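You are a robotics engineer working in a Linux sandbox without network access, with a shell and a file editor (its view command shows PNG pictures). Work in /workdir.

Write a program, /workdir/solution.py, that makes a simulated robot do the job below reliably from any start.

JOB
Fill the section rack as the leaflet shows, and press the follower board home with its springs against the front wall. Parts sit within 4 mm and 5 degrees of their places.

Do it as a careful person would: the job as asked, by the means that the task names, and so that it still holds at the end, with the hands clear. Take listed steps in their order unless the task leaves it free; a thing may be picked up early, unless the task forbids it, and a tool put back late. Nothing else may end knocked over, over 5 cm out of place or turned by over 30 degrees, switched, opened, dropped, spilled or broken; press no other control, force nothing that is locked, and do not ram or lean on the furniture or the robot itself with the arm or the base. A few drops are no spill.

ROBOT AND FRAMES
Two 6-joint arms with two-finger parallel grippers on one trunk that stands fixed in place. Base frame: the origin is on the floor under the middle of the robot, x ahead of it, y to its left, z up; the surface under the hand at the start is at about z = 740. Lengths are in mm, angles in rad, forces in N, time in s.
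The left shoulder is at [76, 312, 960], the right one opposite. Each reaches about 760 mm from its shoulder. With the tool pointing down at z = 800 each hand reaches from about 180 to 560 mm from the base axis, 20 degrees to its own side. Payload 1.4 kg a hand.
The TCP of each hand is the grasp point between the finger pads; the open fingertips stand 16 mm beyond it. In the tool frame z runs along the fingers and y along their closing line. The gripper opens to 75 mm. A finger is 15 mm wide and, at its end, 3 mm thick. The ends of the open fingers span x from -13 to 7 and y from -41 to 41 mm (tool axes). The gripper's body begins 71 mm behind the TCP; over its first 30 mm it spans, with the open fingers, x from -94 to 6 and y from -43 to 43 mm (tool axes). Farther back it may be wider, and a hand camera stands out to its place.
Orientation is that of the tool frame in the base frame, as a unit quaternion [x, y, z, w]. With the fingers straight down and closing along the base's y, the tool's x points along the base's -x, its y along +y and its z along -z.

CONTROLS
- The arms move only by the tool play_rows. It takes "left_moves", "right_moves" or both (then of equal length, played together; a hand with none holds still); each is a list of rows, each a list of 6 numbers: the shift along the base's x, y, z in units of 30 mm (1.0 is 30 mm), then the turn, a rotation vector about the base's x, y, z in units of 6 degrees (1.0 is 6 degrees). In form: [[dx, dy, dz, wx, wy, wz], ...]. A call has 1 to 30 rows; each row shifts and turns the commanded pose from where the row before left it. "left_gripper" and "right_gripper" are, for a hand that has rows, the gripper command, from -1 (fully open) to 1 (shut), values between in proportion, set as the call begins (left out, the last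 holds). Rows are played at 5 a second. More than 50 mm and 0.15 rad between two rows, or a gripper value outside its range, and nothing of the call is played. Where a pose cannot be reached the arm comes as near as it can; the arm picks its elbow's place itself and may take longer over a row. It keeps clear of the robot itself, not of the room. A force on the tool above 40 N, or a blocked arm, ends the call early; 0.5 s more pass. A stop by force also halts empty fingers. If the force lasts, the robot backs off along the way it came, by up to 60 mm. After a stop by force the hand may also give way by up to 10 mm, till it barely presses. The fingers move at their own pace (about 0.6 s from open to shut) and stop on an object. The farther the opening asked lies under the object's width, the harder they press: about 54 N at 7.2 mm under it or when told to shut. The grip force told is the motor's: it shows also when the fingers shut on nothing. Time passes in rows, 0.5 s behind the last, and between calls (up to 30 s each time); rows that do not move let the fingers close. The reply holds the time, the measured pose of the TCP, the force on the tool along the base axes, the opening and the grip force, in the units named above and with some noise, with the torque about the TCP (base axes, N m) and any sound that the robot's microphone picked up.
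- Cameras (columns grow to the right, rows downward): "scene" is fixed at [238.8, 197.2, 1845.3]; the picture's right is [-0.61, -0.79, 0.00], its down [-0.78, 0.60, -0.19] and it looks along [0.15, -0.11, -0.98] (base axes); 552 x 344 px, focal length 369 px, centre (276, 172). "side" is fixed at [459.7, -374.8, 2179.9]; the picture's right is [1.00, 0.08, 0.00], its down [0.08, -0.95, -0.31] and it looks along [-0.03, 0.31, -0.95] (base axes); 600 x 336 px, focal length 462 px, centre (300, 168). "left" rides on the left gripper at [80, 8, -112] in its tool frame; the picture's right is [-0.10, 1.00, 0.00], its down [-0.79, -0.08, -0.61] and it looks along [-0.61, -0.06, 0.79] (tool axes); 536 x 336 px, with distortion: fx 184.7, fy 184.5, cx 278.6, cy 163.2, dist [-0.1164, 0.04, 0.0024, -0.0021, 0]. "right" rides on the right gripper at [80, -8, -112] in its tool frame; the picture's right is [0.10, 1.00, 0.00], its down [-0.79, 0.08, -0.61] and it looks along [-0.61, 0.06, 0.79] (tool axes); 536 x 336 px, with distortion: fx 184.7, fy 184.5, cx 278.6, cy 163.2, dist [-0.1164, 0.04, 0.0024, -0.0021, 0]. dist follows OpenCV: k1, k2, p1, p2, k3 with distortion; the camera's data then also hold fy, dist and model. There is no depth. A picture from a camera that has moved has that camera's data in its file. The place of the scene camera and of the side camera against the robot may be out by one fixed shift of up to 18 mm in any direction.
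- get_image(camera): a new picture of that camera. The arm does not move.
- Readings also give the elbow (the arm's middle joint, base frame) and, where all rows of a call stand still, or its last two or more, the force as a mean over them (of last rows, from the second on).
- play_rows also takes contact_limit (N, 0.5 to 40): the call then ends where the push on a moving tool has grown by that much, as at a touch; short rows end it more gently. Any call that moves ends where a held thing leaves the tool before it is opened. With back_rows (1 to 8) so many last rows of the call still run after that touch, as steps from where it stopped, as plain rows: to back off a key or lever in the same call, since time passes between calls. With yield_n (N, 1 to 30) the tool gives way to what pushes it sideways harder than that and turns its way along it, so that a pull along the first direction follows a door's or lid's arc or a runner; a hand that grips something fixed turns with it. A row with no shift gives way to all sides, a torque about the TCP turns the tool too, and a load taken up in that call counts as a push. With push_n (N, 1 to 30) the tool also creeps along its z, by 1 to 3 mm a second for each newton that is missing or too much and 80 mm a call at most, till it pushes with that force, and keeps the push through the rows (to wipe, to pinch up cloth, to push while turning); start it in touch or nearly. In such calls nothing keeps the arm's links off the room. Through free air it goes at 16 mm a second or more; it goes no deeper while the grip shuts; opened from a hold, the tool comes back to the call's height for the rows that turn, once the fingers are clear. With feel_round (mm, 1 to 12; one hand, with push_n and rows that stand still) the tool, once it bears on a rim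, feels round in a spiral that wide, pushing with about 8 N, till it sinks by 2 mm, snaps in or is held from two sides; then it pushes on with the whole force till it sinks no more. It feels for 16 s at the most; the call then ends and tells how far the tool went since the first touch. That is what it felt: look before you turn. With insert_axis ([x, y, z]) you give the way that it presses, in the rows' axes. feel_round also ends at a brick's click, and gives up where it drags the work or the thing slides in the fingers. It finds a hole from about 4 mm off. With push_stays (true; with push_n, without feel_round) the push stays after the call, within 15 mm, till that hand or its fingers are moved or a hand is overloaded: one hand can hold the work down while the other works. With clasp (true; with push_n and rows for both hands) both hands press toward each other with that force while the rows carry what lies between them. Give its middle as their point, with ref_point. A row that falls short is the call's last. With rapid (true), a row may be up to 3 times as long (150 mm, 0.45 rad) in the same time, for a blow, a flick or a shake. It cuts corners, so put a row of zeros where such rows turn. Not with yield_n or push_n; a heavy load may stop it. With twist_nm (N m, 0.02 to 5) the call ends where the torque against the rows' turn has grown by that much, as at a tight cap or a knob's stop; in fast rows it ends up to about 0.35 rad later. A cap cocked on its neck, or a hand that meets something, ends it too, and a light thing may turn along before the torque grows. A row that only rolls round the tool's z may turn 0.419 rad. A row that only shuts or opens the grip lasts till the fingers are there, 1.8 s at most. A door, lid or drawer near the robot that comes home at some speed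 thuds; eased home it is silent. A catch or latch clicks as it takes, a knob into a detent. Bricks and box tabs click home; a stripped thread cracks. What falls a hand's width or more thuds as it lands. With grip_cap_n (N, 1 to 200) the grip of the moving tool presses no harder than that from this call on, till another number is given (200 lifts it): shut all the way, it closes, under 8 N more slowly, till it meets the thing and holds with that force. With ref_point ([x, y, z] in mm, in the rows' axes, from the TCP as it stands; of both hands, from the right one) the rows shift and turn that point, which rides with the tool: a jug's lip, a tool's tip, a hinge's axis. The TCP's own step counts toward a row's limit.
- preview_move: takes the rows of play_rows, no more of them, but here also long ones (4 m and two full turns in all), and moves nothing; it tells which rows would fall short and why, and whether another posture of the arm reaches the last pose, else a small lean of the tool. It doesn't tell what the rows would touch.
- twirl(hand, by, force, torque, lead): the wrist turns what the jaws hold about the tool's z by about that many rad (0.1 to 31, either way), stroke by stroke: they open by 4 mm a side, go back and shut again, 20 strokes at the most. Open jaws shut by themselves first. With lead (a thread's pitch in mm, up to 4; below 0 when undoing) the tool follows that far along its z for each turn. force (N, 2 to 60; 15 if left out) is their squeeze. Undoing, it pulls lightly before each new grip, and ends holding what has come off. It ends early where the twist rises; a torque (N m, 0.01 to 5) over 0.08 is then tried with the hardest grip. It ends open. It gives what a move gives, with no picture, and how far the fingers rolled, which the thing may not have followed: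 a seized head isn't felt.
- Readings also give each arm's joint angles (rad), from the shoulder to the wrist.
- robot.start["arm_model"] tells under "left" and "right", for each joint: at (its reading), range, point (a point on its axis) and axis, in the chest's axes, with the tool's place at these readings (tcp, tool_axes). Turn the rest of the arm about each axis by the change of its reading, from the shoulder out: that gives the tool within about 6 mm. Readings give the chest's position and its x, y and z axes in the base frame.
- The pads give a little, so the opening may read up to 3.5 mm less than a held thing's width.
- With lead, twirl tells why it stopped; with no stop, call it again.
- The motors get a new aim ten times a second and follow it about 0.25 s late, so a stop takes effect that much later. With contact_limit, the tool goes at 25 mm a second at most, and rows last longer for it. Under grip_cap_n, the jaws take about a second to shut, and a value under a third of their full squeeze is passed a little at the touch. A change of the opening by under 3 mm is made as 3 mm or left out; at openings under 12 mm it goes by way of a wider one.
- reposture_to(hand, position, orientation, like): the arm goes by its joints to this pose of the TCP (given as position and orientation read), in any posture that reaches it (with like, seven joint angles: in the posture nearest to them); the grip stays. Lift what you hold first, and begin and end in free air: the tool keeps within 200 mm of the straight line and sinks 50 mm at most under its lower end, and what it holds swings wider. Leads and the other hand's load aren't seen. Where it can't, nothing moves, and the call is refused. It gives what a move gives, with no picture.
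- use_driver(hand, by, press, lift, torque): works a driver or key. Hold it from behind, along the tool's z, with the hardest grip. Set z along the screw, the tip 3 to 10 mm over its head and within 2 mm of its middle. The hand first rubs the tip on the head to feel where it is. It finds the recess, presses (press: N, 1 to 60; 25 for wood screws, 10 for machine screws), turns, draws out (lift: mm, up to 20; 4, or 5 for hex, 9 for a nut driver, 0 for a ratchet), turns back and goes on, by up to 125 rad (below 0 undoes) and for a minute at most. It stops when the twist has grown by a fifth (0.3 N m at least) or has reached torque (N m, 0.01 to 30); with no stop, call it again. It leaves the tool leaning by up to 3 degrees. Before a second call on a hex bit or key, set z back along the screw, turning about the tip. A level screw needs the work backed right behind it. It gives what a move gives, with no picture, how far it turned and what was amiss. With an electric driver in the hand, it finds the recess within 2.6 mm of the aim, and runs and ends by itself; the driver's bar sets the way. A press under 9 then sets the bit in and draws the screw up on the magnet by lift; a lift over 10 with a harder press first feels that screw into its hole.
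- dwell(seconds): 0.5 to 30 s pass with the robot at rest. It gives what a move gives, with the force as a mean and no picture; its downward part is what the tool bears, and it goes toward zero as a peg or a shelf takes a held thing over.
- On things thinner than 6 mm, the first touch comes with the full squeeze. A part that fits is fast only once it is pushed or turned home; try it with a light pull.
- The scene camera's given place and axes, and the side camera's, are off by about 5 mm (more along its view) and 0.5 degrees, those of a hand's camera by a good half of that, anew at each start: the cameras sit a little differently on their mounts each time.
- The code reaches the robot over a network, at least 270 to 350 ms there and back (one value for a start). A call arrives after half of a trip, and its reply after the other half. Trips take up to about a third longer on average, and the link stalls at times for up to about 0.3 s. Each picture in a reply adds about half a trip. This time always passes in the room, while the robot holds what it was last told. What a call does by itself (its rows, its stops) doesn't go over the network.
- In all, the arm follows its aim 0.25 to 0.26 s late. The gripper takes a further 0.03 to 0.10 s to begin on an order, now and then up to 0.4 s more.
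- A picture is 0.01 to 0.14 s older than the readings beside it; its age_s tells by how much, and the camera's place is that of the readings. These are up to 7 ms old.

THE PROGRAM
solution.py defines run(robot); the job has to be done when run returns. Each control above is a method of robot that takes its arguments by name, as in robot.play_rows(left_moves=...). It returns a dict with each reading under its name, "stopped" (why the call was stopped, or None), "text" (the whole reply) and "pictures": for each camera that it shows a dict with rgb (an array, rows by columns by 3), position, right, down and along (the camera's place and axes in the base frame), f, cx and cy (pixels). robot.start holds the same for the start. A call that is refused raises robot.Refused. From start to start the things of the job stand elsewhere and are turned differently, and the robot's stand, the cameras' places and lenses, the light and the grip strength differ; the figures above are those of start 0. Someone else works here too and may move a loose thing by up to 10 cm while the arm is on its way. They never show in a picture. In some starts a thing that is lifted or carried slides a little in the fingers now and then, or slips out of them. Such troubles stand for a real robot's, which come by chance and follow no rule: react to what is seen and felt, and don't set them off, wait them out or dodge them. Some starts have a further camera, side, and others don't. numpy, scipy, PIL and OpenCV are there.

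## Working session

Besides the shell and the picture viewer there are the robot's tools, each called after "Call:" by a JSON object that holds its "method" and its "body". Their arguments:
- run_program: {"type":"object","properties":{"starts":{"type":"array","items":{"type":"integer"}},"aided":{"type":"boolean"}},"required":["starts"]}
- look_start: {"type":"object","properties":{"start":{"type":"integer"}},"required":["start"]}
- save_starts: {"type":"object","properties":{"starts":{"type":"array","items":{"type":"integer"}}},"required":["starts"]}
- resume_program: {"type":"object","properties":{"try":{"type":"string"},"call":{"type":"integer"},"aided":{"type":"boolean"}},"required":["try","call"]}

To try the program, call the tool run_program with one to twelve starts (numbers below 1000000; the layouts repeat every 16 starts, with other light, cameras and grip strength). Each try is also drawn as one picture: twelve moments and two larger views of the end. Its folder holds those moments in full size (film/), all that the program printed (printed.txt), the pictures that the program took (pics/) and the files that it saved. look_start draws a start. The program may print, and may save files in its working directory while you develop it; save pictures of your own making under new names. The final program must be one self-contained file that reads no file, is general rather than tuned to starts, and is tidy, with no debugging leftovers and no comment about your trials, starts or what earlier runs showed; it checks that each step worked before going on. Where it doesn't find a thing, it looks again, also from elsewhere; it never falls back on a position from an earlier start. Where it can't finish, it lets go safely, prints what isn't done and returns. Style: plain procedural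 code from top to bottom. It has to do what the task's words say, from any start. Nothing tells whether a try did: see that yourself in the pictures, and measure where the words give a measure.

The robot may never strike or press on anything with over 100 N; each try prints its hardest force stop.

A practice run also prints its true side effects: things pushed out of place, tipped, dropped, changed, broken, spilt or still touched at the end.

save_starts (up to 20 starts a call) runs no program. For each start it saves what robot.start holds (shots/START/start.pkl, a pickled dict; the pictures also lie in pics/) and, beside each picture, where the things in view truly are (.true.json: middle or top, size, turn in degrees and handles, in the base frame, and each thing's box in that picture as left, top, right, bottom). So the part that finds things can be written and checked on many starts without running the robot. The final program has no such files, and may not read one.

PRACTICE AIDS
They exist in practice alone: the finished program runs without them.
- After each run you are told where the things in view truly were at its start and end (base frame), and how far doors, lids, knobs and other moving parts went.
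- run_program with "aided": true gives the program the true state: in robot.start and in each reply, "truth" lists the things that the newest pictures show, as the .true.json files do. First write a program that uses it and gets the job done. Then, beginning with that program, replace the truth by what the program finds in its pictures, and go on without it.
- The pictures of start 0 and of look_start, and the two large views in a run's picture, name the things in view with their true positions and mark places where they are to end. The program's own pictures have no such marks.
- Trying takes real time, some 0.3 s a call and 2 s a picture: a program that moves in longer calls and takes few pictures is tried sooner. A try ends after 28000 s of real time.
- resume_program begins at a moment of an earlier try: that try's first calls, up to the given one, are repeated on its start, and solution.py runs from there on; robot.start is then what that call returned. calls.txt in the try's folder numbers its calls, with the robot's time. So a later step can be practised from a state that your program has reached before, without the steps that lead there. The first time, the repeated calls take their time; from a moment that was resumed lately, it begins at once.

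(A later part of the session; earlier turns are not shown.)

```bash
cd /workdir && cat src/30_vision.py src/35_search.py
```

```text
# ---------------------------------------------------------------- pictures

def project(view, X):
    """Pixels of points in the camera's frame, and their derivatives by those points."""
    z = np.maximum(X[:, 2], 1.0)
    x, y = X[:, 0] / z, X[:, 1] / z
    k1, k2, p1, p2, k3 = view['dist']
    r2 = np.minimum(x * x + y * y, 9.0)
    g, dg = 1 + r2 * (k1 + r2 * (k2 + r2 * k3)), 2 * (k1 + r2 * (2 * k2 + 3 * r2 * k3))
    uv = np.c_[x * g + 2 * p1 * x * y + p2 * (r2 + 2 * x * x), y * g + p1 * (r2 + 2 * y * y) + 2 * p2 * x * y]
    a, b, c = g + dg * x * x, dg * x * y, g + dg * y * y
    D = np.stack([np.c_[a, b, -a * x - b * y], np.c_[b, c, -b * x - c * y]], 1) / z[:, None, None]
    return uv * view['focal'] + view['centre'], D * view['focal'][:, None]


def camera_of(picture):
    axes = np.array([picture['right'], picture['down'], picture['along']]).T
    return pose(Rotation.from_matrix(axes).as_matrix(), picture['position'])


def smoothed(rgb):
    image = cv2.GaussianBlur(rgb.astype(np.float32), (0, 0), 0.6)
    return image * (190 / np.percentile(image, 97))


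def make_view(W, hand, picture):
    """A hand camera's picture with the arms' joints and the pixels that its own gripper leaves free."""
    joints = dict(W['joints'])
    joints[hand] = backward(hand, camera_of(picture) @ inverse(W['mount'][hand]))
    view = {'hand': hand, 'joints': joints, 'opening': dict(W['opening']), 'rgb': picture['rgb'],
            'image': smoothed(picture['rgb']), 'dist': picture['dist'], 'focal': np.array([picture['f'], picture['fy']]),
            'centre': np.array([picture['cx'], picture['cy']]) - 0.5}
    free = np.ones(view['image'].shape[:2], np.uint8)
    body = [(x, y, z) for x in (-40, 8) for y in (-46, 46) for z in (-62, -125)]
    to_camera = inverse(W['mount'][hand] @ twist(W['cal'][hand][MOUNT]))
    for points in (finger_points(-1, W['opening'][hand]), finger_points(1, W['opening'][hand]), body):
        uv = project(view, apply(to_camera, points))[0]
        cv2.fillConvexPoly(free, cv2.convexHull(np.round(uv).astype(np.int32)), 0)
    view['free'] = cv2.erode(free, np.ones((7, 7), np.uint8), borderValue=0)
    return view


def is_free(view, uv):
    rows, columns = view['free'].shape
    return view['free'][np.clip(uv[:, 1], 0, rows - 1).astype(int), np.clip(uv[:, 0], 0, columns - 1).astype(int)] > 0


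def is_hidden(points, eye, solids, beyond=1.0):
    """Which rays from the eye meet one of the solids (boxes, pose) before they reach their points."""
    hidden = np.zeros(len(points), bool)
    for boxes, M in solids:
        back = inverse(M)
        start = apply(back, [eye])
        ray = (apply(back, points) - start + 1e-9).T[:, None]
        t0, t1 = (boxes[:, 0] + 0.2 - start).T[..., None] / ray, (boxes[:, 1] - 0.2 - start).T[..., None] / ray
        enter, leave = np.minimum(t0, t1).max(0), np.maximum(t0, t1).min(0)
        hidden |= ((enter < leave) & (leave > 0) & (enter < beyond)).any(0)
    return hidden


def find_edges(view, uv, normal, style, reach):
    """Offset (px) of the likeliest picture edge along each normal, and a weight for it."""
    steps = np.arange(-np.ceil(reach.max()) - 2.5, np.ceil(reach.max()) + 2.6, 0.5)
    colour = 0
    for aside in (-1.2, 0, 1.2):
        xy = uv[:, None] + normal[:, None] * steps[:, None] + aside * (normal[:, ::-1] * [1, -1])[:, None]
        xy = xy.astype(np.float32)
        colour = colour + cv2.remap(view['image'], xy[..., 0], xy[..., 1], cv2.INTER_LINEAR,
                                    borderMode=cv2.BORDER_REPLICATE) / 3
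    change = colour[:, 6:-2] - colour[:, 2:-6]
    strength = np.linalg.norm(change, axis=2)
    strength = np.where(((style == TOP) & (reach > 3))[:, None] & (change[..., 0] > 0), 0.25 * strength, strength)
    groove = 1.5 * (colour[:, :-8, 0] + colour[:, 8:, 0] - 2 * colour[:, 4:-4, 0])
    strength = np.where((style == GROOVE)[:, None], np.maximum(groove, 0), strength)
    steps = steps[5:-5]
    before, here, after = strength[:, :-2], strength[:, 1:-1], strength[:, 2:]
    score = ((here >= before) & (here > after) & (np.abs(steps) <= reach[:, None])) * np.minimum(here, 40)
    score = score * np.exp(-(steps / reach[:, None]) ** 2)
    at = np.arange(len(uv)), score.argmax(1)
    fine = 0.25 * (before[at] - after[at]) / np.minimum(before[at] - 2 * here[at] + after[at], -1e-6)
    return steps[at[1]] + np.clip(fine, -0.25, 0.25), np.clip((here[at] - 5) / 14, 0, 1) * (score[at] > 0)


# ---------------------------------------------------------------- the estimate of arms and things
# One Kalman filter holds both arms' calibrations and the poses of all things. A held thing's pose is
# kept in its tool's frame.

ARM_AT = {'left': slice(0, 27), 'right': slice(27, 54)}


def standing(kind, mm, degrees):
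    """How unsure the pose of a thing is that stands on the table or in its stand."""
    sway = {'separator': 1.5, 'follower': 0.8}.get(kind, 0.05)
    return spread_of(mm, mm, 0.1, sway, 0.05, degrees)


def unsettle(W, things, frame, spread):
    """Allow for these things having moved together, by a twist of a frame given beside their poses."""
    A = np.zeros((len(W['cov']), 6))
    for thing in things:
        A[thing['at']] = carry(inverse(thing['pose']) @ frame) * spread
    W['cov'] = W['cov'] + A @ A.T


def put_at(W, thing, M, spread, frame=None):
    """Forget what was known of a thing's pose."""
    thing['pose'] = M
    W['cov'][thing['at'], :] = W['cov'][:, thing['at']] = 0
    unsettle(W, [thing], M if frame is None else frame, spread)


def add_thing(W, kind, M, spread):
    n = len(W['cov'])
    W['cov'] = np.pad(W['cov'], (0, 6))
    thing = {'at': slice(n, n + 6), 'kind': kind, 'hand': None, 'place': None, 'seen': (0, 0.0)}
    put_at(W, thing, M, spread)
    W['things'].append(thing)
    return thing


def forget(W, things):
    kept = [t for t in W['things'] if t not in things]
    at = np.r_[tuple(ARM_AT.values()) + tuple(t['at'] for t in kept)]
    W['things'], W['cov'] = kept, W['cov'][np.ix_(at, at)]
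    for number, thing in enumerate(kept):
        thing['at'] = slice(54 + 6 * number, 60 + 6 * number)


def rack_of(W):
    return W['things'][0]


def held_by(W, hand):
    return next((t for t in W['things'] if t['hand'] == hand), None)


def free_hands(W):
    return [hand for hand in HANDS if not held_by(W, hand)]


def placed(W):
    return [t for t in W['things'] if t['place'] is not None and not t['hand']]


def loose(W, kind=None):
    return [t for t in W['things'][1:] if t['place'] is None and not t['hand'] and kind in (None, t['kind'])]


def moved_to(W, thing, M, spread):
    """Note that a standing thing is now at about M. The rack takes its parts along."""
    things = [thing] + placed(W) * (thing['kind'] == 'rack')
    motion = twist(untwist(M @ inverse(thing['pose'])))
    for t in things:
        t['pose'] = motion @ t['pose']
    unsettle(W, things, M, spread)


def tool_of(W, hand):
    return true_tool(hand, W['cal'][hand], W['joints'][hand])


def pose_of(W, thing):
    return tool_of(W, thing['hand']) @ thing['pose'] if thing['hand'] else thing['pose']


def eye_of(W, view):
    hand = view['hand']
    cal = W['cal'][hand]
    return true_tool(hand, cal, view['joints'][hand]) @ W['mount'][hand] @ twist(cal[MOUNT])


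def tool_slopes(hand, cal, q):
    """The tool's twist in its own frame per unit of each calibration value."""
    moved = inverse(true_tool(hand, cal, q)) @ np.array([true_tool(hand, cal + d, q) for d in np.eye(len(cal)) * 1e-5])
    return np.c_[moved[:, :3, 3], moved[:, 2, 1], moved[:, 0, 2], moved[:, 1, 0]].T / 1e-5


def slopes_in(M, points, pull):
    """Change of pull . point per twist of the frame M, for points that ride in it."""
    local = pull @ M[:3, :3]
    return np.c_[local, np.cross(apply(inverse(M), points), local)]


def edge_points(W, view, things, dx):
    """The edge points of things that a view should show, with the estimate moved by dx."""
    hand = view['hand']
    if 'slopes' not in view:
        view['slopes'] = {h: tool_slopes(h, W['cal'][h], view['joints'][h]) for h in HANDS}
    cal = {h: W['cal'][h] + dx[ARM_AT[h]] for h in HANDS}
    tools = {h: true_tool(h, cal[h], view['joints'][h]) for h in HANDS}
    eye = tools[hand] @ W['mount'][hand] @ twist(cal[hand][MOUNT])
    poses = {id(t): tools.get(t['hand'], np.eye(4)) @ t['pose'] @ twist(dx[t['at']]) for t in W['things']}
    frames = [poses[id(t)] for t in things]
    shapes = [SHAPES[t['kind']] for t in things]
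    owner = np.repeat(np.arange(len(things)), [len(shape['edge']) for shape in shapes])
    points = np.concatenate([apply(M, shape['points']) for M, shape in zip(frames, shapes)])
    along = np.concatenate([shape['along'] @ M[:3, :3].T for M, shape in zip(frames, shapes)])
    style, edge = (np.concatenate([shape[key] for shape in shapes]) for key in ('style', 'edge'))
    X = apply(inverse(eye), points)
    uv, D = project(view, X)
    tangent = np.einsum('nij,nj->ni', D, along @ eye[:3, :3])
    length = np.linalg.norm(tangent, axis=1)
    keep = (X[:, 2] > 20) & (length > 0.15) & is_free(view, uv)
    solids = [(SHAPES[t['kind']]['boxes'], poses[id(t)]) for t in W['things']]
    solids += [(hand_boxes(view['opening'][h]), tools[h]) for h in HANDS if h != hand]
    keep[keep] = ~is_hidden(points[keep], eye[:3, 3], solids)
    for number, t in enumerate(things):
        if t['kind'] == 'separator':
            # of a thin board's twin edges only the outline counts, and its ends don't when it is seen edge-on
            if abs(apply(inverse(frames[number]), [eye[:3, 3]])[0, 1]) < 30:
                keep &= (owner != number) | (np.abs(along @ frames[number][:3, 0]) > 0.9)
            mine = keep & (owner == number)
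            keep[mine] = ~is_hidden(points[mine], eye[:3, 3], [(shapes[number]['boxes'], frames[number])], np.inf)
    points, owner = points[keep], owner[keep]
    normal = tangent[keep, ::-1] * [-1, 1] / length[keep, None]
    pull = np.einsum('ni,nij->nj', normal, D[keep]) @ eye[:3, :3].T
    J = np.zeros((len(points), len(dx)))
    J[:, ARM_AT[hand]] = -slopes_in(tools[hand], points, pull) @ view['slopes'][hand]
    J[:, ARM_AT[hand]][:, MOUNT] = -slopes_in(eye, points, pull)
    for number, t in enumerate(things):
        mine, carrier = owner == number, t['hand']
        if carrier:
            J[mine, ARM_AT[carrier]] += slopes_in(tools[carrier], points[mine], pull[mine]) @ view['slopes'][carrier]
        J[mine, t['at']] = slopes_in(frames[number], points[mine], pull[mine])
    return uv[keep], normal, style[keep], J, owner, edge[keep]


def fit(W, views, things, dx, reaches):
    """Move the estimate until the things' edges lie on those of the views.

    Returns the move, the new covariance, and each thing's count of points and share of matched ones."""
    prior = np.linalg.inv(W['cov'])
    for limit in reaches:
        rows = []
        for view in views:
            uv, normal, style, J, owner, edge = edge_points(W, view, things, dx)
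            if len(uv):
                doubt = np.sqrt(((J @ W['cov']) * J).sum(1))
                reach = np.clip(3 * doubt + 1, 2, limit)
                offset, weight = find_edges(view, uv, normal, style, reach)
                # points of one edge share their errors
                _, group, size = np.unique(owner * 100 + edge, return_inverse=True, return_counts=True)
                rows.append((J, offset, weight, owner, reach, 1 / (0.25 + 0.06 * size[group])))
        if not rows:
            return dx, W['cov'], [(0, 0.0)] * len(things)
        J, offset, weight, owner, reach, trust = (np.concatenate(column) for column in zip(*rows))
        step = np.zeros_like(dx)
        for _ in range(4):
            w = trust * weight / (1 + ((offset - J @ step) / (reach / 3)) ** 2)
            information = prior + J.T @ (J * w[:, None])
            step = np.linalg.solve(information, J.T @ (w * offset) - prior @ dx)
        dx = dx + step
    match = np.minimum(2 * weight, 1) * np.exp(-(offset - J @ step) ** 2)
    seen = [(int((owner == k).sum()), match[owner == k].sum() / max(1, (owner == k).sum())) for k in range(len(things))]
    return dx, np.linalg.inv(information), seen


def age_trims(W, joints):
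    """The small remainder of an arm's calibration holds only near the posture where it was seen."""
    for hand in HANDS:
        keep = np.exp(-0.03 - np.linalg.norm(joints[hand] - W['trimmed_at'][hand]) / 0.4)
        at = slice(ARM_AT[hand].start + TRIM.start, ARM_AT[hand].stop)
        W['cal'][hand][TRIM] *= keep
        W['cov'][at, :] *= keep
        W['cov'][:, at] *= keep
        W['cov'][at, at] += np.diag((1 - keep ** 2) * TRIM_SPREAD ** 2)
    W['trimmed_at'] = joints


def merit(seen):
    return sum(count * (share - 0.3) for count, share in seen)


def is_seen(thing, least=0.45):
    count, share = thing['seen']
    return count >= 15 and share > least


def update(W, views, things, tries=1):
    """Take views of one moment into the estimate. Things that don't show where expected are left out."""
    age_trims(W, views[0]['joints'])
    root = np.linalg.cholesky(W['cov'])
    starts = [root @ W['random'].normal(size=len(root)) * (k > 0) for k in range(tries)]
    dx, cov, seen = max((fit(W, views, things, start, (14, 9, 6, 4, 2.5, 2)) for start in starts),
                        key=lambda result: merit(result[2]))
    for thing, result in zip(things, seen):
        thing['seen'] = result
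    good = [t for t in things if is_seen(t)]
    if good:
        dx, cov, _ = fit(W, views, good, dx, (2.5, 2))
        W['cov'] = (cov + cov.T) / 2
        for hand in HANDS:
            W['cal'][hand] += dx[ARM_AT[hand]]
        for thing in W['things']:
            thing['pose'] = thing['pose'] @ twist(dx[thing['at']])
    return merit(seen)


def fork(W):
    """A copy of the estimate to try something on."""
    return dict(W, cal={hand: W['cal'][hand].copy() for hand in HANDS}, cov=W['cov'].copy(),
                things=[dict(thing) for thing in W['things']])


def adopt(W, trial):
    for thing, copy in zip(W['things'], trial['things']):
        thing.update(copy)
    W.update(trial, things=W['things'])


# ---------------------------------------------------------------- finding things

CELL = 2.0
AREA = np.stack(np.meshgrid(np.arange(100, 868, CELL), np.arange(-640, 640, CELL)), -1)
COUNT = {'separator': 3, 'section': 8, 'follower': 1}
APART = {'rack': (0, 0), 'section': (54, 24), 'lying section': (40, 40), 'separator': (123, 11), 'follower': (118, 15)}


def edge_map(W, views, kind):
    """Edges at the height of a thing's top, summed over views, with their doubled direction as phase.

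    A separator's top is a thin light line."""
    points = np.c_[AREA.reshape(-1, 2), np.full(AREA.size // 2, FOOT[kind] + HEIGHT[kind])]
    edges, cover = 0, 0
    for view in views:
        X = apply(inverse(eye_of(W, view)), points)
        uv = project(view, X)[0]
        sharp = np.clip((620 - np.linalg.norm(X, axis=1)) / 200, 0, 1) * (X[:, 2] > 20) * is_free(view, uv)
        uv, sharp = uv.reshape(AREA.shape).astype(np.float32), sharp.reshape(AREA.shape[:2])
        image = cv2.remap(view['image'], uv[..., 0], uv[..., 1], cv2.INTER_LINEAR)
        step = ((cv2.Sobel(image, -1, 1, 0) + 1j * cv2.Sobel(image, -1, 0, 1)) ** 2).sum(-1)
        found = step / (np.abs(step) + 90 ** 2)
        if kind == 'separator':
            red, line = image[..., 0], 0
            for way in np.exp(1j * np.arange(8) * np.pi / 8):
                sides = [cv2.warpAffine(red, np.c_[np.eye(2), [d * way.real, d * way.imag]], red.shape[::-1]) for d in (-2, 2)]
                line = line + np.maximum(red - np.maximum(*sides), 0) * way ** 2
            found = 0.5 * found + line / (np.abs(line) + 12)
        edges, cover = edges + sharp * found, cover + sharp
    return edges / (cover + 1)


def footprint(kind, M, margin):
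    """The cells of the search area that a thing covers."""
    return (np.abs((AREA - M[:2, 3]) @ M[:2, :2]) < np.add(HALF[kind], margin)).all(-1)


def candidates(W, views, kind, count, blur=0.5):
    """The (score, pose) where the top of a further standing thing best matches the views."""
    edges = gaussian_filter(edge_map(W, views, kind), blur).astype(np.complex64)
    for thing in W['things']:
        edges[footprint(thing['kind'], pose_of(W, thing), 4)] = 0
    shape = sampled(kind, CELL)
    top = (shape['style'] == TOP) & (shape['points'][:, 2] > HEIGHT[kind] - 5)
    points, along = shape['points'][top], shape['along'][top]
    weight = np.ones(len(points)) / len(points)
    if kind == 'separator':
        # a mere line must end where the board does
        beyond = np.array([(s * x, 0, 0) for s in (-1, 1) for x in np.arange(120, 160, CELL)])
        points, along = np.r_[points, beyond], np.r_[along, 0 * beyond + [1, 0, 0]]
        weight = np.r_[weight, np.full(len(beyond), -0.7 / len(beyond))]
    edges, best, yaws = fft2(edges), np.zeros(edges.shape), np.zeros(edges.shape)
    for yaw in np.arange(0, 90 if kind == 'rack' else 180, 4 if 'section' in kind else 1.5):
        cells, way = np.round(apply(turn(z=yaw), points) / CELL).astype(int), apply(turn(z=yaw), along)
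        template = np.zeros(edges.shape, np.complex64)
        np.add.at(template, (cells[:, 1], cells[:, 0]), -weight * (way[:, 0] + 1j * way[:, 1]) ** 2)
        score = ifft2(edges * np.conj(fft2(template))).real
        best, yaws = np.maximum(best, score), np.where(score > best, yaw, yaws)
    found = []
    for _ in range(count):
        at = np.unravel_index(best.argmax(), best.shape)
        found.append((best[at], shift(*AREA[at], FOOT[kind]) @ turn(z=yaws[at])))
        best[footprint(kind, found[-1][1], APART[kind])] = 0
    return found


def best_turn(W, views, kind, M, angles):
    """A thing's pose turned by that of the angles at which its edges match the views best."""
    results = []
    for angle in angles:
        trial = fork(W)
        thing = add_thing(trial, kind, M @ turn(z=angle), standing(kind, 1, 0.3) * (1 if kind == 'rack' else 3))
        results.append((merit(fit(trial, views, [thing], np.zeros(len(trial['cov'])), (8, 5, 3, 2.5, 2))[2]), angle))
    return M @ turn(z=max(results)[1])


def find_rack(W, views):
    """Find the rack with cameras that are still far off, and calibrate them on it."""
    seeds = []
    for view in views:
        for _, M in candidates(W, [view], 'rack', 2, 2.0):
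            for angle in (0, 90):
                trial = fork(W)
                rack = add_thing(trial, 'rack', M @ turn(z=angle), standing('rack', 40, 5))
                seeds.append((update(trial, [view], [rack]), view, trial))
    _, first, trial = max(seeds, key=lambda seed: seed[0])
    rack, shown = rack_of(trial), set()
    rest = [view for view in views if view is not first]
    rest.sort(key=lambda view: (view['hand'] != first['hand'], -len(edge_points(trial, view, [rack], 0 * trial['cov'][0])[0])))
    for view in rest:
        if update(trial, [view], [rack], 6 if view['hand'] in shown else 24) > 100:
            shown.add(view['hand'])
    if len(shown) < 2:
        return False
    # only the slots tell the rack's front from its back
    put_at(trial, rack, best_turn(dict(trial, things=[]), views, 'rack', rack['pose'], (0, 180)), standing('rack', 1, 0.3))
    W.update(trial)
    return True


def shown_in(W, views, things):
    """Take views one by one into the estimate, and tell which things any of them shows well."""
    shown = []
    for view in views:
        update(W, [view], things, 2)
        shown += [t for t in things if is_seen(t, 0.6) and t not in shown]
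    return shown


def find_rack_again(W, views):
    """Look for the rack at its last place and then all over the table. It may have parts in it."""
    rack = rack_of(W)
    for M in [rack['pose']] + [M for _, M in candidates(dict(W, things=[]), views, 'rack', 3, 1.5)]:
        trial = fork(W)
        M = M @ turn(z=90 * round(yaw_of(inverse(M) @ rack['pose']) / 90))
        moved_to(trial, rack_of(trial), M, standing('rack', 4, 2))
        dx, _, seen = fit(trial, views, [rack_of(trial)], np.zeros(len(W['cov'])), (10, 7, 5, 3, 2.5, 2))
        if seen[0][1] > 0.55:
            moved_to(W, rack, M @ twist(dx[rack['at']]), standing('rack', 2, 1))
            return True
    return False


def spring_sign(W, views, M):
    """How clearly the views show two dark springs on the -y face of a follower at M; below 0 on a plain face."""
    springs = apply(M, [(x, -13, z) for x in (-66, 66) for z in (55, 65, 75)])
    board = apply(M, [(x, -5.5, z) for x in (-25, 25) for z in (55, 65, 75)])
    solids = [(SHAPES[t['kind']]['boxes'], t['pose']) for t in W['things']]
    ratios = []
    for view in views:
        eye = eye_of(W, view)
        if apply(inverse(M), [eye[:3, 3]])[0, 1] < -60:
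            red, shown = [], True
            for points in (springs, board):
                X = apply(inverse(eye), points)
                uv = project(view, X)[0].astype(np.float32)
                red.append(cv2.remap(view['image'], uv[None, :, 0], uv[None, :, 1], cv2.INTER_LINEAR)[0, :, 0])
                shown = shown & (X[:, 2] > 20) & is_free(view, uv) & ~is_hidden(points, eye[:3, 3], solids)
            ratios += list((red[0] / (red[1] + 1))[shown])
    return 0.8 - np.median(ratios) if len(ratios) > 3 else 0.0


def find_parts(W, views):
    """Find anew all parts that aren't in the rack. Returns whether none is missing."""
    forget(W, loose(W))
    for kind, least in (('section', 0.42), ('follower', 0.45), ('separator', 0.3), ('lying section', 0.3)):
        part = kind.split()[-1]
        missing = COUNT[part] - sum(t['kind'] == part for t in W['things'])
        found = [M for score, M in candidates(W, views, kind, missing) if score > least] if missing else []
        if kind == 'follower':
            found = [max(M, M @ turn(z=180), key=lambda N: spring_sign(W, views, N)) for M in found]
        if kind == 'lying section':
            found = [best_turn(W, views, kind, M, (0, 90)) for M in found]
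        things = [add_thing(W, kind, M, standing(kind, 4, 2)) for M in found]
        if things and kind != 'separator':
            shown_in(W, views, things)
    return len(W['things']) > sum(COUNT.values())
```

```bash
cd /workdir && cat src/40_motion.py src/50_paths.py src/60_plan.py
```

```text
# ---------------------------------------------------------------- moving
# A joint moves only once its command leads it by a friction band. Each move adds that lead, and
# learns from where the joint came to rest.

BAND = np.radians([0.45, 0.75, 0.55, 0.8, 0.7, 0.8])
BAND_PER_LOAD = np.radians([0.8, 0.6, 0.0])
SCATTER = np.radians([0.07, 0.14, 0.17, 0.17, 0.1, 0.1])
JOINT_SETS = [[j for j in range(6) if bits >> j & 1] for bits in range(1, 64)]
TIP_MARKS = np.array([(40, 0, 10), (-40, 0, 10), (0, 0, -30)], float)


def read(W, reply):
    """Take in a reply. The coarse joint readings are sharpened by the fine reading of the tool's place."""
    W['reading'] = reply
    for hand in HANDS:
        q = np.delete(reply[hand + '_joint angles'], 2)
        places = forward(hand, q + np.eye(7, 6, -1) * 1e-4)[:, :3, 3]
        J = (places[1:] - places[0]).T / 1e-4
        W['joints'][hand] = q + J.T @ np.linalg.solve(J @ J.T + 1e4 * np.eye(3), reply[hand + '_position'] - places[0])
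        W['opening'][hand] = reply[hand + '_gripper_width']


def new_world(robot):
    W = {'robot': robot, 'joints': {}, 'opening': {}, 'things': [], 'unchecked': [], 'random': np.random.default_rng(0),
         'cal': {hand: np.zeros(len(ARM_SPREAD)) for hand in HANDS}, 'cov': np.diag(np.tile(ARM_SPREAD, 2) ** 2),
         'lead': {hand: np.zeros((2, 6)) for hand in HANDS}}
    for cal in W['cal'].values():
        cal[SAG], cal[BASE] = np.radians([0.4, -0.1, 0.6]), spread_of(0, 0, 0, 0, -0.5, 0)
    read(W, robot.start)
    W['trimmed_at'] = dict(W['joints'])
    W['command'] = {hand: forward(hand, W['joints'][hand]) for hand in HANDS}
    W['mount'] = {hand: inverse(W['command'][hand]) @ camera_of(robot.start['pictures'][hand]) for hand in HANDS}
    return W


def lead_for(W, hand, q, way):
    """What to add to the command of joints that go up (1), down (-1) or are to rest (0)."""
    band = BAND.copy()
    band[1:4] += BAND_PER_LOAD * np.abs(loads(q))
    down, up = W['lead'][hand]
    return way * band + np.where(way > 0, up, np.where(way < 0, down, (up + down) / 2))


def play(W, hand, commands):
    """Send joint commands as rows."""
    rows, last = [], W['command'][hand]
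    for M in forward(hand, np.clip(commands, Q_LOW + 0.004, Q_HIGH - 0.004)):
        for step in between(last, M, 29.0 if np.linalg.norm(M[:3, 3] - last[:3, 3]) < 49 else 25.0):
            # the robot takes rows to 0.1 mm and 0.0001 rad
            moved = np.round(step[:3, 3] - last[:3, 3], 1)
            turned = np.round(untwist(step @ inverse(last))[3:], 4)
            rows.append(np.r_[moved / 30, np.degrees(turned) / 6].tolist())
            last = pose(twist(np.r_[0, 0, 0, turned])[:3, :3] @ last[:3, :3], last[:3, 3] + moved)
    for first in range(0, len(rows), 30):
        reply = W['robot'].play_rows(**{hand + '_moves': rows[first:first + 30]})
        read(W, reply)
        W['command'][hand] = forward(hand, W['joints'][hand])
        need(not reply['stopped'] and 'out of reach' not in reply['text'], f"the {hand} arm stopped short: {reply['stopped']}")
    W['command'][hand] = last


def follow(W, hand, path, learn=False):
    """Lead the joints along a path of motor angles, one row each."""
    held, way, commands = W['joints'][hand], np.zeros(6), []
    for q in path:
        moving = np.abs(q - held) > 0.0006
        way, held = np.where(moving, np.sign(q - held), way), np.where(moving, q, held)
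        commands.append(q + lead_for(W, hand, q, way))
    goal = path[-1]
    play(W, hand, np.array(commands + [commands[-1]] * 3 + [goal + lead_for(W, hand, goal, np.zeros(6))]))
    if learn:
        W['lead'][hand] += 0.6 * np.clip(goal - W['joints'][hand], -0.01, 0.01) * [way < 0, way > 0]


def go_through(W, hand, tools, step=15.0, learn=False):
    """Take the tool in straight lines through poses."""
    tools = [tool_of(W, hand)] + tools
    path = joints_for(hand, W['cal'][hand], np.concatenate([between(A, B, step) for A, B in zip(tools, tools[1:])]))
    need(slack(path).min() > -0.02, f'a pose is out of the {hand} arm\'s reach')
    follow(W, hand, path, learn)


def misses(M, goal, marks):
    """The ways (mm) that marks on the tool have to go from M to the goal; height counts half."""
    return (apply(goal, marks) - apply(M, marks)) * [1, 1, 0.5]


def error_to(W, hand, goal, marks=TIP_MARKS):
    return np.linalg.norm(misses(tool_of(W, hand), goal, marks), axis=1).max()


def nudge(W, hand, goal, marks):
    """Motor angles that bring the marks near the goal by moving few joints."""
    q, here = W['joints'][hand], tool_of(W, hand)
    miss = misses(here, goal, marks).ravel()
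    J = misses(here, true_tool(hand, W['cal'][hand], q + np.eye(6) * 1e-4), marks).reshape(6, -1).T / 1e-4
    nudges = [(np.inf, q)]
    for joints in JOINT_SETS:
        dq = np.zeros(6)
        dq[joints] = np.linalg.solve(J[:, joints].T @ J[:, joints] + 400 * np.eye(len(joints)), J[:, joints].T @ miss)
        if slack(q + dq) > 0:
            nudges.append((((miss - J @ dq) ** 2).sum() + 0.3 * ((J * SCATTER)[:, joints] ** 2).sum(), q + dq))
    return min(nudges, key=lambda result: result[0])[1]


def settle(W, hand, goal, within, marks=TIP_MARKS):
    """Bring marks on the tool to where they are at the goal, in free air."""
    for _ in range(10):
        error = error_to(W, hand, goal, marks)
        if error < within:
            return
        if error > 6:
            go_through(W, hand, [goal], learn=True)
        else:
            follow(W, hand, [nudge(W, hand, goal, marks)], learn=True)
    need(error_to(W, hand, goal, marks) < 5, f'the {hand} hand does not come to its goal')


def set_grip(W, hand, opening):
    read(W, W['robot'].play_rows(**{hand + '_moves': [[0] * 6] * 5, hand + '_gripper': max(-1.0, 1 - opening / 37.5)}))


def snap(W, hand):
    return make_view(W, hand, W['robot'].get_image(camera=hand)['pictures'][hand])


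# ---------------------------------------------------------------- ways through the air

CEILING = TABLE + RACK_HEIGHT
MARGIN = np.radians(2.5)


def carried_points(W, hand):
    thing = held_by(W, hand)
    load = [apply(thing['pose'], thing_points(thing['kind']))] if thing else []
    return np.concatenate([hand_points(W['opening'][hand])] + load)


def joint_steps(a, b, step=0.07):
    n = int(np.abs((b - a) * [1, 1, 0.8, 0.6, 0.6, 0.5]).max() / step) + 1
    return a + (b - a) * np.arange(1, n + 1)[:, None] / n


def raised(W, hand, q, points, height):
    """The same arm with its shoulder raised until all points are above a height."""
    q = q.copy()
    for _ in range(8):
        short = height - apply(true_tool(hand, W['cal'][hand], q), points)[..., 2].min(-1)
        q[..., 1] -= np.maximum(short, 0) / 500
    return q


def way_up(W, hand, points, height):
    """Motor angles that lift the lowest point straight up, leaning outward where the wrist needs it."""
    M = tool_of(W, hand)
    low = apply(M, points)
    low = low[low[:, 2] < low[:, 2].min() + 8].mean(0)
    out = np.r_[low[:2] - shoulder(hand)[:2], 0]
    axis = np.cross(out / np.linalg.norm(out), [0, 0, 1])
    path, lean = [], 0.0
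    while apply(M, points)[:, 2].min() < height:
        up = 12.0 * (len(path) + 1)
        for lean in np.arange(lean, 40):
            M = shift(*low + [0, 0, up]) @ turn(*axis * lean) @ shift(*-low) @ tool_of(W, hand)
            q = joints_for(hand, W['cal'][hand], M)
            if slack(q) > min(MARGIN, slack(W['joints'][hand])):
                break
        else:
            break
        path.append(q)
    return path


def is_in_reach(W, hand, M):
    q = joints_for(hand, W['cal'][hand], M)
    return slack(q) > 0 and is_off_body(hand, q)


def travel(W, hand, M, floor=TABLE):
    """Take the hand, with what it holds, over everything on the table and down to M, but not below a floor."""
    need(is_in_reach(W, hand, M), f'a pose is out of the {hand} arm\'s reach')
    points = carried_points(W, hand)
    goal = raised(W, hand, joints_for(hand, W['cal'][hand], M), points, floor)
    path = way_up(W, hand, points, CEILING + 12)
    start = path[-1] if path else W['joints'][hand]
    over = raised(W, hand, np.r_[[start], joint_steps(start, goal)], points, CEILING + 32)
    path += list(joint_steps(start, over[0], 0.04)) + list(over) + [over[-1]] + list(joint_steps(over[-1], goal, 0.025))
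    follow(W, hand, np.array(path))


def aim(W, hand, eye, target):
    """The tool's pose that has its camera at the eye and the target in the free part of the picture."""
    d = np.subtract(target, eye)
    M = turn(z=np.degrees(np.arctan2(d[1], d[0]))) @ turn(y=20 - np.degrees(np.arctan2(np.hypot(d[0], d[1]), -d[2]))) @ DOWN
    return shift(*(eye - apply(M, [W['mount'][hand][:3, 3]])[0])) @ M


def park(W, hand):
    s = SIDE[hand]
    travel(W, hand, aim(W, hand, (220, 380 * s, 1100), (420, 400 * s, 800)), CEILING + 32)


def watch(W, hand, busy):
    """Take the idle hand to where its camera shows the rack from the side, clear of the other hand's poses."""
    middle = apply(rack_of(W)['pose'], [(0, 0, 130)])[0]
    room = cKDTree(apply(np.array(busy), carried_points(W, other(hand))).reshape(-1, 3))
    for aside in (220, 260, 300, 350, 400, 460) * (hand in free_hands(W)):
        goal = aim(W, hand, (max(middle[0] - 200, 190), middle[1] + aside * SIDE[hand], 1060), middle)
        if is_in_reach(W, hand, goal) and room.query(apply(goal, hand_points(75)))[0].min() > 90:
            if error_to(W, hand, goal) > 20:
                travel(W, hand, goal)
                set_grip(W, hand, 75)
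            return
    park(W, hand)


# ---------------------------------------------------------------- places and grasps

SEAT = {'section': RACK_FLOOR, 'separator': 16.0, 'follower': RACK_FLOOR}
SEPARATOR_TOP = SEAT['separator'] + HEIGHT['separator']
ROWS = (SLOTS[0] + 25.7, SLOTS[1] + 25.7, SLOTS[2] + 25.7, SLOTS[2] - 25.4)
COLUMNS = (-54.3, 54.3)
# The leaflet's order; the places of one step may be filled in any order.
STEPS = ([('separator', [shift(0, y, SEAT['separator'])]) for y in SLOTS]
         + [('section', [shift(x, y, SEAT['section']) for x in COLUMNS]) for y in ROWS]
         + [('follower', [shift(0, -97.5, SEAT['follower'])])])
TIP = {'section': 4.0, 'separator': 4.0, 'follower': 2.5}


def pinch(x, y, z, heading, lean, tilt=0, depth=0):
    """The tool in a thing's frame, with its fingertips so deep past a point. It leans about its closing line."""
    return shift(x, y, z) @ turn(z=heading) @ turn(x=tilt) @ turn(y=lean) @ DOWN @ shift(z=depth - 16)


def grasp_set(width, grasps):
    poses, costs = zip(*grasps)
    return {'width': width, 'poses': np.array(poses), 'costs': np.array(costs, float)}


def top_grasps(kind, width, depth, aside, tilts, span):
    """Grasps across a part's top edge that keep the fingers within a span of its middle."""
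    grasps = []
    for heading, lean, tilt, along in product((0, 180), range(-35, 36, 5), tilts, (0, -0.5, 0.5, -1, 1)):
        M = pinch(along * aside, 0, HEIGHT[kind] - 1.5, heading, lean, tilt, depth + width / 2 * abs(np.sin(np.radians(tilt))))
        points = apply(M, hand_points(width))
        if np.abs(points[points[:, 2] < HEIGHT[kind], 0]).max() < span:
            grasps.append((M, (lean / 25) ** 2 + (tilt / 9) ** 2 + 0.7 * along ** 2))
    return grasp_set(width, grasps)


def wall_grasps():
    """Grasps on a side wall of a section, slanting down into either face, with the inner finger clear of rails and comb."""
    grasps, lying = [], shift(z=TABLE)
    for x, s, lean in product((-52.5, 52.5), (1, -1), range(36, 73, 6)):
        M = pinch(x, -13, 52, 90 * s, -lean * s)
        if clearance(apply(lying @ LIES[0] @ M, hand_points(21)), [('lying section', lying)]) > 3:
            grasps += [(turn(z=face) @ M, 3 + ((lean - 50) / 20) ** 2) for face in (0, 180)]
    return grasp_set(3.0, grasps)


# The two frames of a lying section in which either rail is its top.
LIES = [turn(z=angle) @ shift(0, -54, 24) @ turn(x=-90) for angle in (0, 180)]
TOPS = {'section': top_grasps('section', 2 * NOTCH, 8, 15, (0, -5, 5, -10, 10), 36),
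        'separator': top_grasps('separator', 2.0, 20, 50, (0,), 110),
        'follower': top_grasps('follower', 10.0, 12, 25, (0,), 55)}
WALLS = wall_grasps()
RIMS = grasp_set(11.5, [(turn(z=side) @ pinch(0, -out, RACK_HEIGHT, heading, lean, 0, 18), (lean / 20) ** 2)
                        for (side, out), heading, lean in product(((0, 119.5), (90, 115), (180, 119.5), (270, 115)), (0, 180), (0, -15, 15))])


def posed(kind, place, x, y, height, tip_x=0.0, tip_y=0.0):
    """A pose beside a place in the rack, tipped about the rack's axes, with its lowest corner at a height."""
    M = turn(x=tip_x) @ turn(y=tip_y)
    low = apply(M, foot_points(kind))[:, 2].min()
    return shift(place[0, 3] + x, place[1, 3] + y, height - low) @ M @ pose(place[:3, :3])


def low_end(rack, hand, place):
    """The sign of the rack's x at the end that goes in first: the one at a side wall, or else the nearer one."""
    return np.sign(place[0, 3] or apply(inverse(rack), [shoulder(hand)])[0, 0])


def arrival(rack, hand, kind, place):
    return posed(kind, place, 0, 0, RACK_HEIGHT + 14, 0, TIP[kind] * low_end(rack, hand, place))


def open_places(W, places):
    return [M for M in places if not any(np.allclose(M[:3, 3], t['place'][:3, 3]) for t in placed(W))]


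# ---------------------------------------------------------------- choosing what to do
# A way is a thing, a hand, a grasp and a goal, with a cost that grows as the arm loses its sureness.

def strain(W, hand, tools, bent):
    """The cost of being near a joint's end, or of an elbow bent by less than so many degrees, at the worst of the poses."""
    q = joints_for(hand, W['cal'][hand], np.array(tools))
    spare, elbow = np.degrees(slack(q).min(0)), np.degrees(q[..., 2].min(0))
    cost = 0.6 * np.maximum(0, 9 - spare) + (np.maximum(0, bent - elbow) / 8) ** 2
    return np.where((spare > 2.5) & is_off_body(hand, q).all(0), cost, np.inf)


def picking(W, hand, tools):
    return strain(W, hand, [tools, tools @ shift(z=-40), shift(z=25) @ tools], 48)


def placing(W, rack, hand, kind, place, grasps):
    poses = [place, arrival(rack, hand, kind, place), posed(kind, place, 0, 0, SEPARATOR_TOP)]
    poses += [posed(kind, place, 0, 0, SEPARATOR_TOP, 7)] * (kind == 'section')
    return strain(W, hand, [rack @ M @ grasps for M in poses], 62)


def spins(kind, places):
    return [place @ turn(z=angle) for place in places for angle in ((0,) if kind == 'follower' else (0, 180))]


def solids_but(W, thing):
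    return [(t['kind'], t['pose']) for t in W['things'] if t is not thing and not t['hand']]


def best_of(costs, count):
    return [k for k in np.argsort(costs)[:count] if np.isfinite(costs[k])]


def has_room(W, way, M, spare=16, least=2):
    """Whether the open hand can come down to its grasp on the thing at M, and leave it again."""
    at = M @ way['grasp']
    tools = np.array([at, at @ shift(z=-20), at @ shift(z=-40), shift(z=30) @ at @ shift(z=-40)])
    return clearance(apply(tools, hand_points(way['width'] + spare)), solids_but(W, way['thing'])).min() > least


def release_height(W, thing, place, grasp, opening):
    """The lowest height in the rack at which the fingers have room to let go of a part, or None."""
    heights = np.arange(place[2, 3], 30)
    tools = np.array([rack_of(W)['pose'] @ posed(thing['kind'], place, 0, 0, height) @ grasp for height in heights])
    fits = clearance(apply(tools, hand_points(opening)), solids_but(W, thing)) > 1
    return heights[fits.argmax()] if fits.any() else None


def ways_in(W, rack, things, places, count):
    """The cheapest ways to bring one of the things to one of the places."""
    kind, ways = things[0]['kind'], []
    grasps = TOPS[kind]
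    for hand in HANDS:
        picks = [grasps['costs'] + picking(W, hand, thing['pose'] @ grasps['poses']) for thing in things]
        for place in spins(kind, places):
            put = placing(W, rack, hand, kind, place, grasps['poses'])
            for thing, pick in zip(things, picks):
                ways += [{'cost': pick[k] + put[k], 'thing': thing, 'hand': hand, 'grasp': grasps['poses'][k],
                          'width': grasps['width'], 'goal': place} for k in best_of(pick + put, count)]
    return sorted(ways, key=lambda way: way['cost'])


def best_way_in(W, things, places):
    for way in ways_in(W, rack_of(W)['pose'], things, places, 12):
        if (has_room(W, way, way['thing']['pose'])
                and release_height(W, way['thing'], way['goal'], way['grasp'], way['width'] + 4) is not None):
            return way
    return None


def easiest_hold(W, rack, kind, places, hands=HANDS):
    """The (cost, hand, grasp) that suits one of the places best, wherever the part may come from."""
    grasps = TOPS[kind]
    holds = [(grasps['costs'] + placing(W, rack, hand, kind, place, grasps['poses']), hand) for hand in hands for place in places]
    costs, hand = min(holds, key=lambda hold: hold[0].min())
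    return costs.min(), hand, grasps['poses'][costs.argmin()]


def free_spots(W, thing, keep_out):
    """Poses on the known part of the table where a thing stands well clear of everything else."""
    low, high = W['table']
    spots = np.array([shift(*p) for p in grid(low[0], high[0], low[1], high[1], TABLE, TABLE)])
    spots = (spots[:, None] @ about(2, np.radians(yaw_of(thing['pose']) + np.arange(0, 360, 15)))).reshape(-1, 4, 4)
    feet = apply(spots, foot_points(thing['kind']))
    free = ((feet[..., :2] > low) & (feet[..., :2] < high)).all((1, 2))
    for kind, M in solids_but(W, thing) + W['stands'] + keep_out:
        free[free] = gap(feet[free], kind, M) > 18
    return spots[free]


def best_move(W, things, keep_out, next_hold=None):
    """The cheapest way to stand one of the things on a free spot, from which a hand can take it with a next grasp."""
    ways = []
    for thing in things:
        spots = free_spots(W, thing, keep_out)
        toll = np.linalg.norm(spots[:, :3, 3] - thing['pose'][:3, 3], axis=1) / 150 + (1 - spots[:, :3, 0] @ thing['pose'][:3, 0])
        if next_hold:
            toll = toll + 2 * picking(W, next_hold[0], spots @ next_hold[1])
        spots, toll = spots[best_of(toll, 1500)], toll[best_of(toll, 1500)]
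        grasp_sets = [TOPS[thing['kind']]] * int(thing['pose'][2, 2] > 0.9) + [WALLS] * (thing['kind'] == 'section')
        for hand, grasps in product(free_hands(W), grasp_sets):
            pick = grasps['costs'] + picking(W, hand, thing['pose'] @ grasps['poses'])
            picks = [{'cost': pick[k], 'thing': thing, 'hand': hand, 'grasp': grasps['poses'][k], 'width': grasps['width']}
                     for k in best_of(pick, 24)]
            for way in [way for way in picks if has_room(W, way, thing['pose'])][:8]:
                at = spots @ way['grasp']
                costs = way['cost'] + toll + strain(W, hand, [at, shift(z=130) @ at], 48)
                ways += [dict(way, cost=costs[n], goal=spots[n]) for n in best_of(costs, 40)]
    return next((way for way in sorted(ways, key=lambda way: way['cost']) if has_room(W, way, way['goal'])), None)


def best_righting(W):
    """The cheapest way to stand a lying section up on a free spot."""
    ways = []
    for thing, lie in product(loose(W, 'lying section'), LIES):
        trial = fork(W)
        section = trial['things'][W['things'].index(thing)]
        section.update(kind='section', pose=thing['pose'] @ lie)
        way = best_move(trial, [section], [])
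        ways += [dict(way, thing=thing, lie=lie)] if way else []
    return min(ways, key=lambda way: way['cost'], default=None)


def best_regrasp(W, thing):
    """The cheapest way to take a part that is in the rack by its top again."""
    grasps, ways = TOPS[thing['kind']], []
    for hand in HANDS:
        costs = grasps['costs'] + sum(picking(W, hand, M @ grasps['poses']) for M in (thing['pose'], rack_of(W)['pose'] @ thing['place']))
        ways += [{'cost': costs[k], 'thing': thing, 'hand': hand, 'grasp': grasps['poses'][k], 'width': grasps['width']}
                 for k in best_of(costs, 20)]
    for spare, least in ((9, 0.5), (5, -1.5)):
        for way in sorted(ways, key=lambda way: way['cost']):
            if has_room(W, way, thing['pose'], spare, least):
                return dict(way, spare=spare)
    return None


def in_the_way(W, goal):
    """The ground that the rack sweeps on its way to a goal, and the loose things on it."""
    swept = [('rack', M) for M in between(rack_of(W)['pose'], goal, 20)]
    return swept, [t for t in loose(W) if min(gap(apply(t['pose'], foot_points(t['kind'])), *solid) for solid in swept) < 7]


def rack_cost(W, rack):
    """What it costs to fill the open places with the rack at a pose."""
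    costs = []
    for kind, places in STEPS:
        things = loose(W, kind)
        for place in open_places(W, places) if things else []:
            left, right = (min(easiest_hold(W, rack, kind, [place], [hand])[0], 20) for hand in HANDS)
            if kind == 'section':
                costs.append(0.9 * min(left, right) + 0.1 * max(left, right))
            else:
                ways = ways_in(W, rack, things, [place], 1)
                costs.append(ways[0]['cost'] if ways else min(left, right) + (5 if kind == 'follower' else 30))
    return max(costs, default=0) + 0.1 * sum(costs)


def best_rack_move(W):
    """The way to drag the rack that pays best, or None if it may stay. Sections may be in that way."""
    rack, grasps = rack_of(W), RIMS
    best, least = None, rack_cost(W, rack['pose']) - 1
    for dx, dy in product(range(0, -161, -20), range(-60, 61, 20)):
        goal = shift(dx, dy) @ rack['pose']
        blockers = in_the_way(W, goal)[1]
        toll = np.hypot(dx, dy) / 35 + 1.5 * len(blockers)
        if (toll > least or apply(goal, foot_points('rack'))[:, 0].min() < max(W['table'][0][0] - 30, 215)
                or any(t['kind'] != 'section' for t in blockers)):
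            continue
        cost = toll + rack_cost(W, goal)
        if cost < least:
            best, least = goal, cost
    ways = []
    for hand in free_hands(W) if best is not None else []:
        costs = grasps['costs'] + sum(picking(W, hand, M @ grasps['poses']) for M in (rack['pose'], best))
        # a pull from the front keeps the rack straight
        costs += (rack['pose'] @ grasps['poses'])[:, 0, 3] / 50
        ways += [{'cost': costs[k], 'thing': rack, 'hand': hand, 'grasp': grasps['poses'][k], 'width': grasps['width'],
                  'goal': best} for k in best_of(costs, 10)]
    return min((way for way in ways if has_room(W, way, rack['pose'])), key=lambda way: way['cost'], default=None)
```

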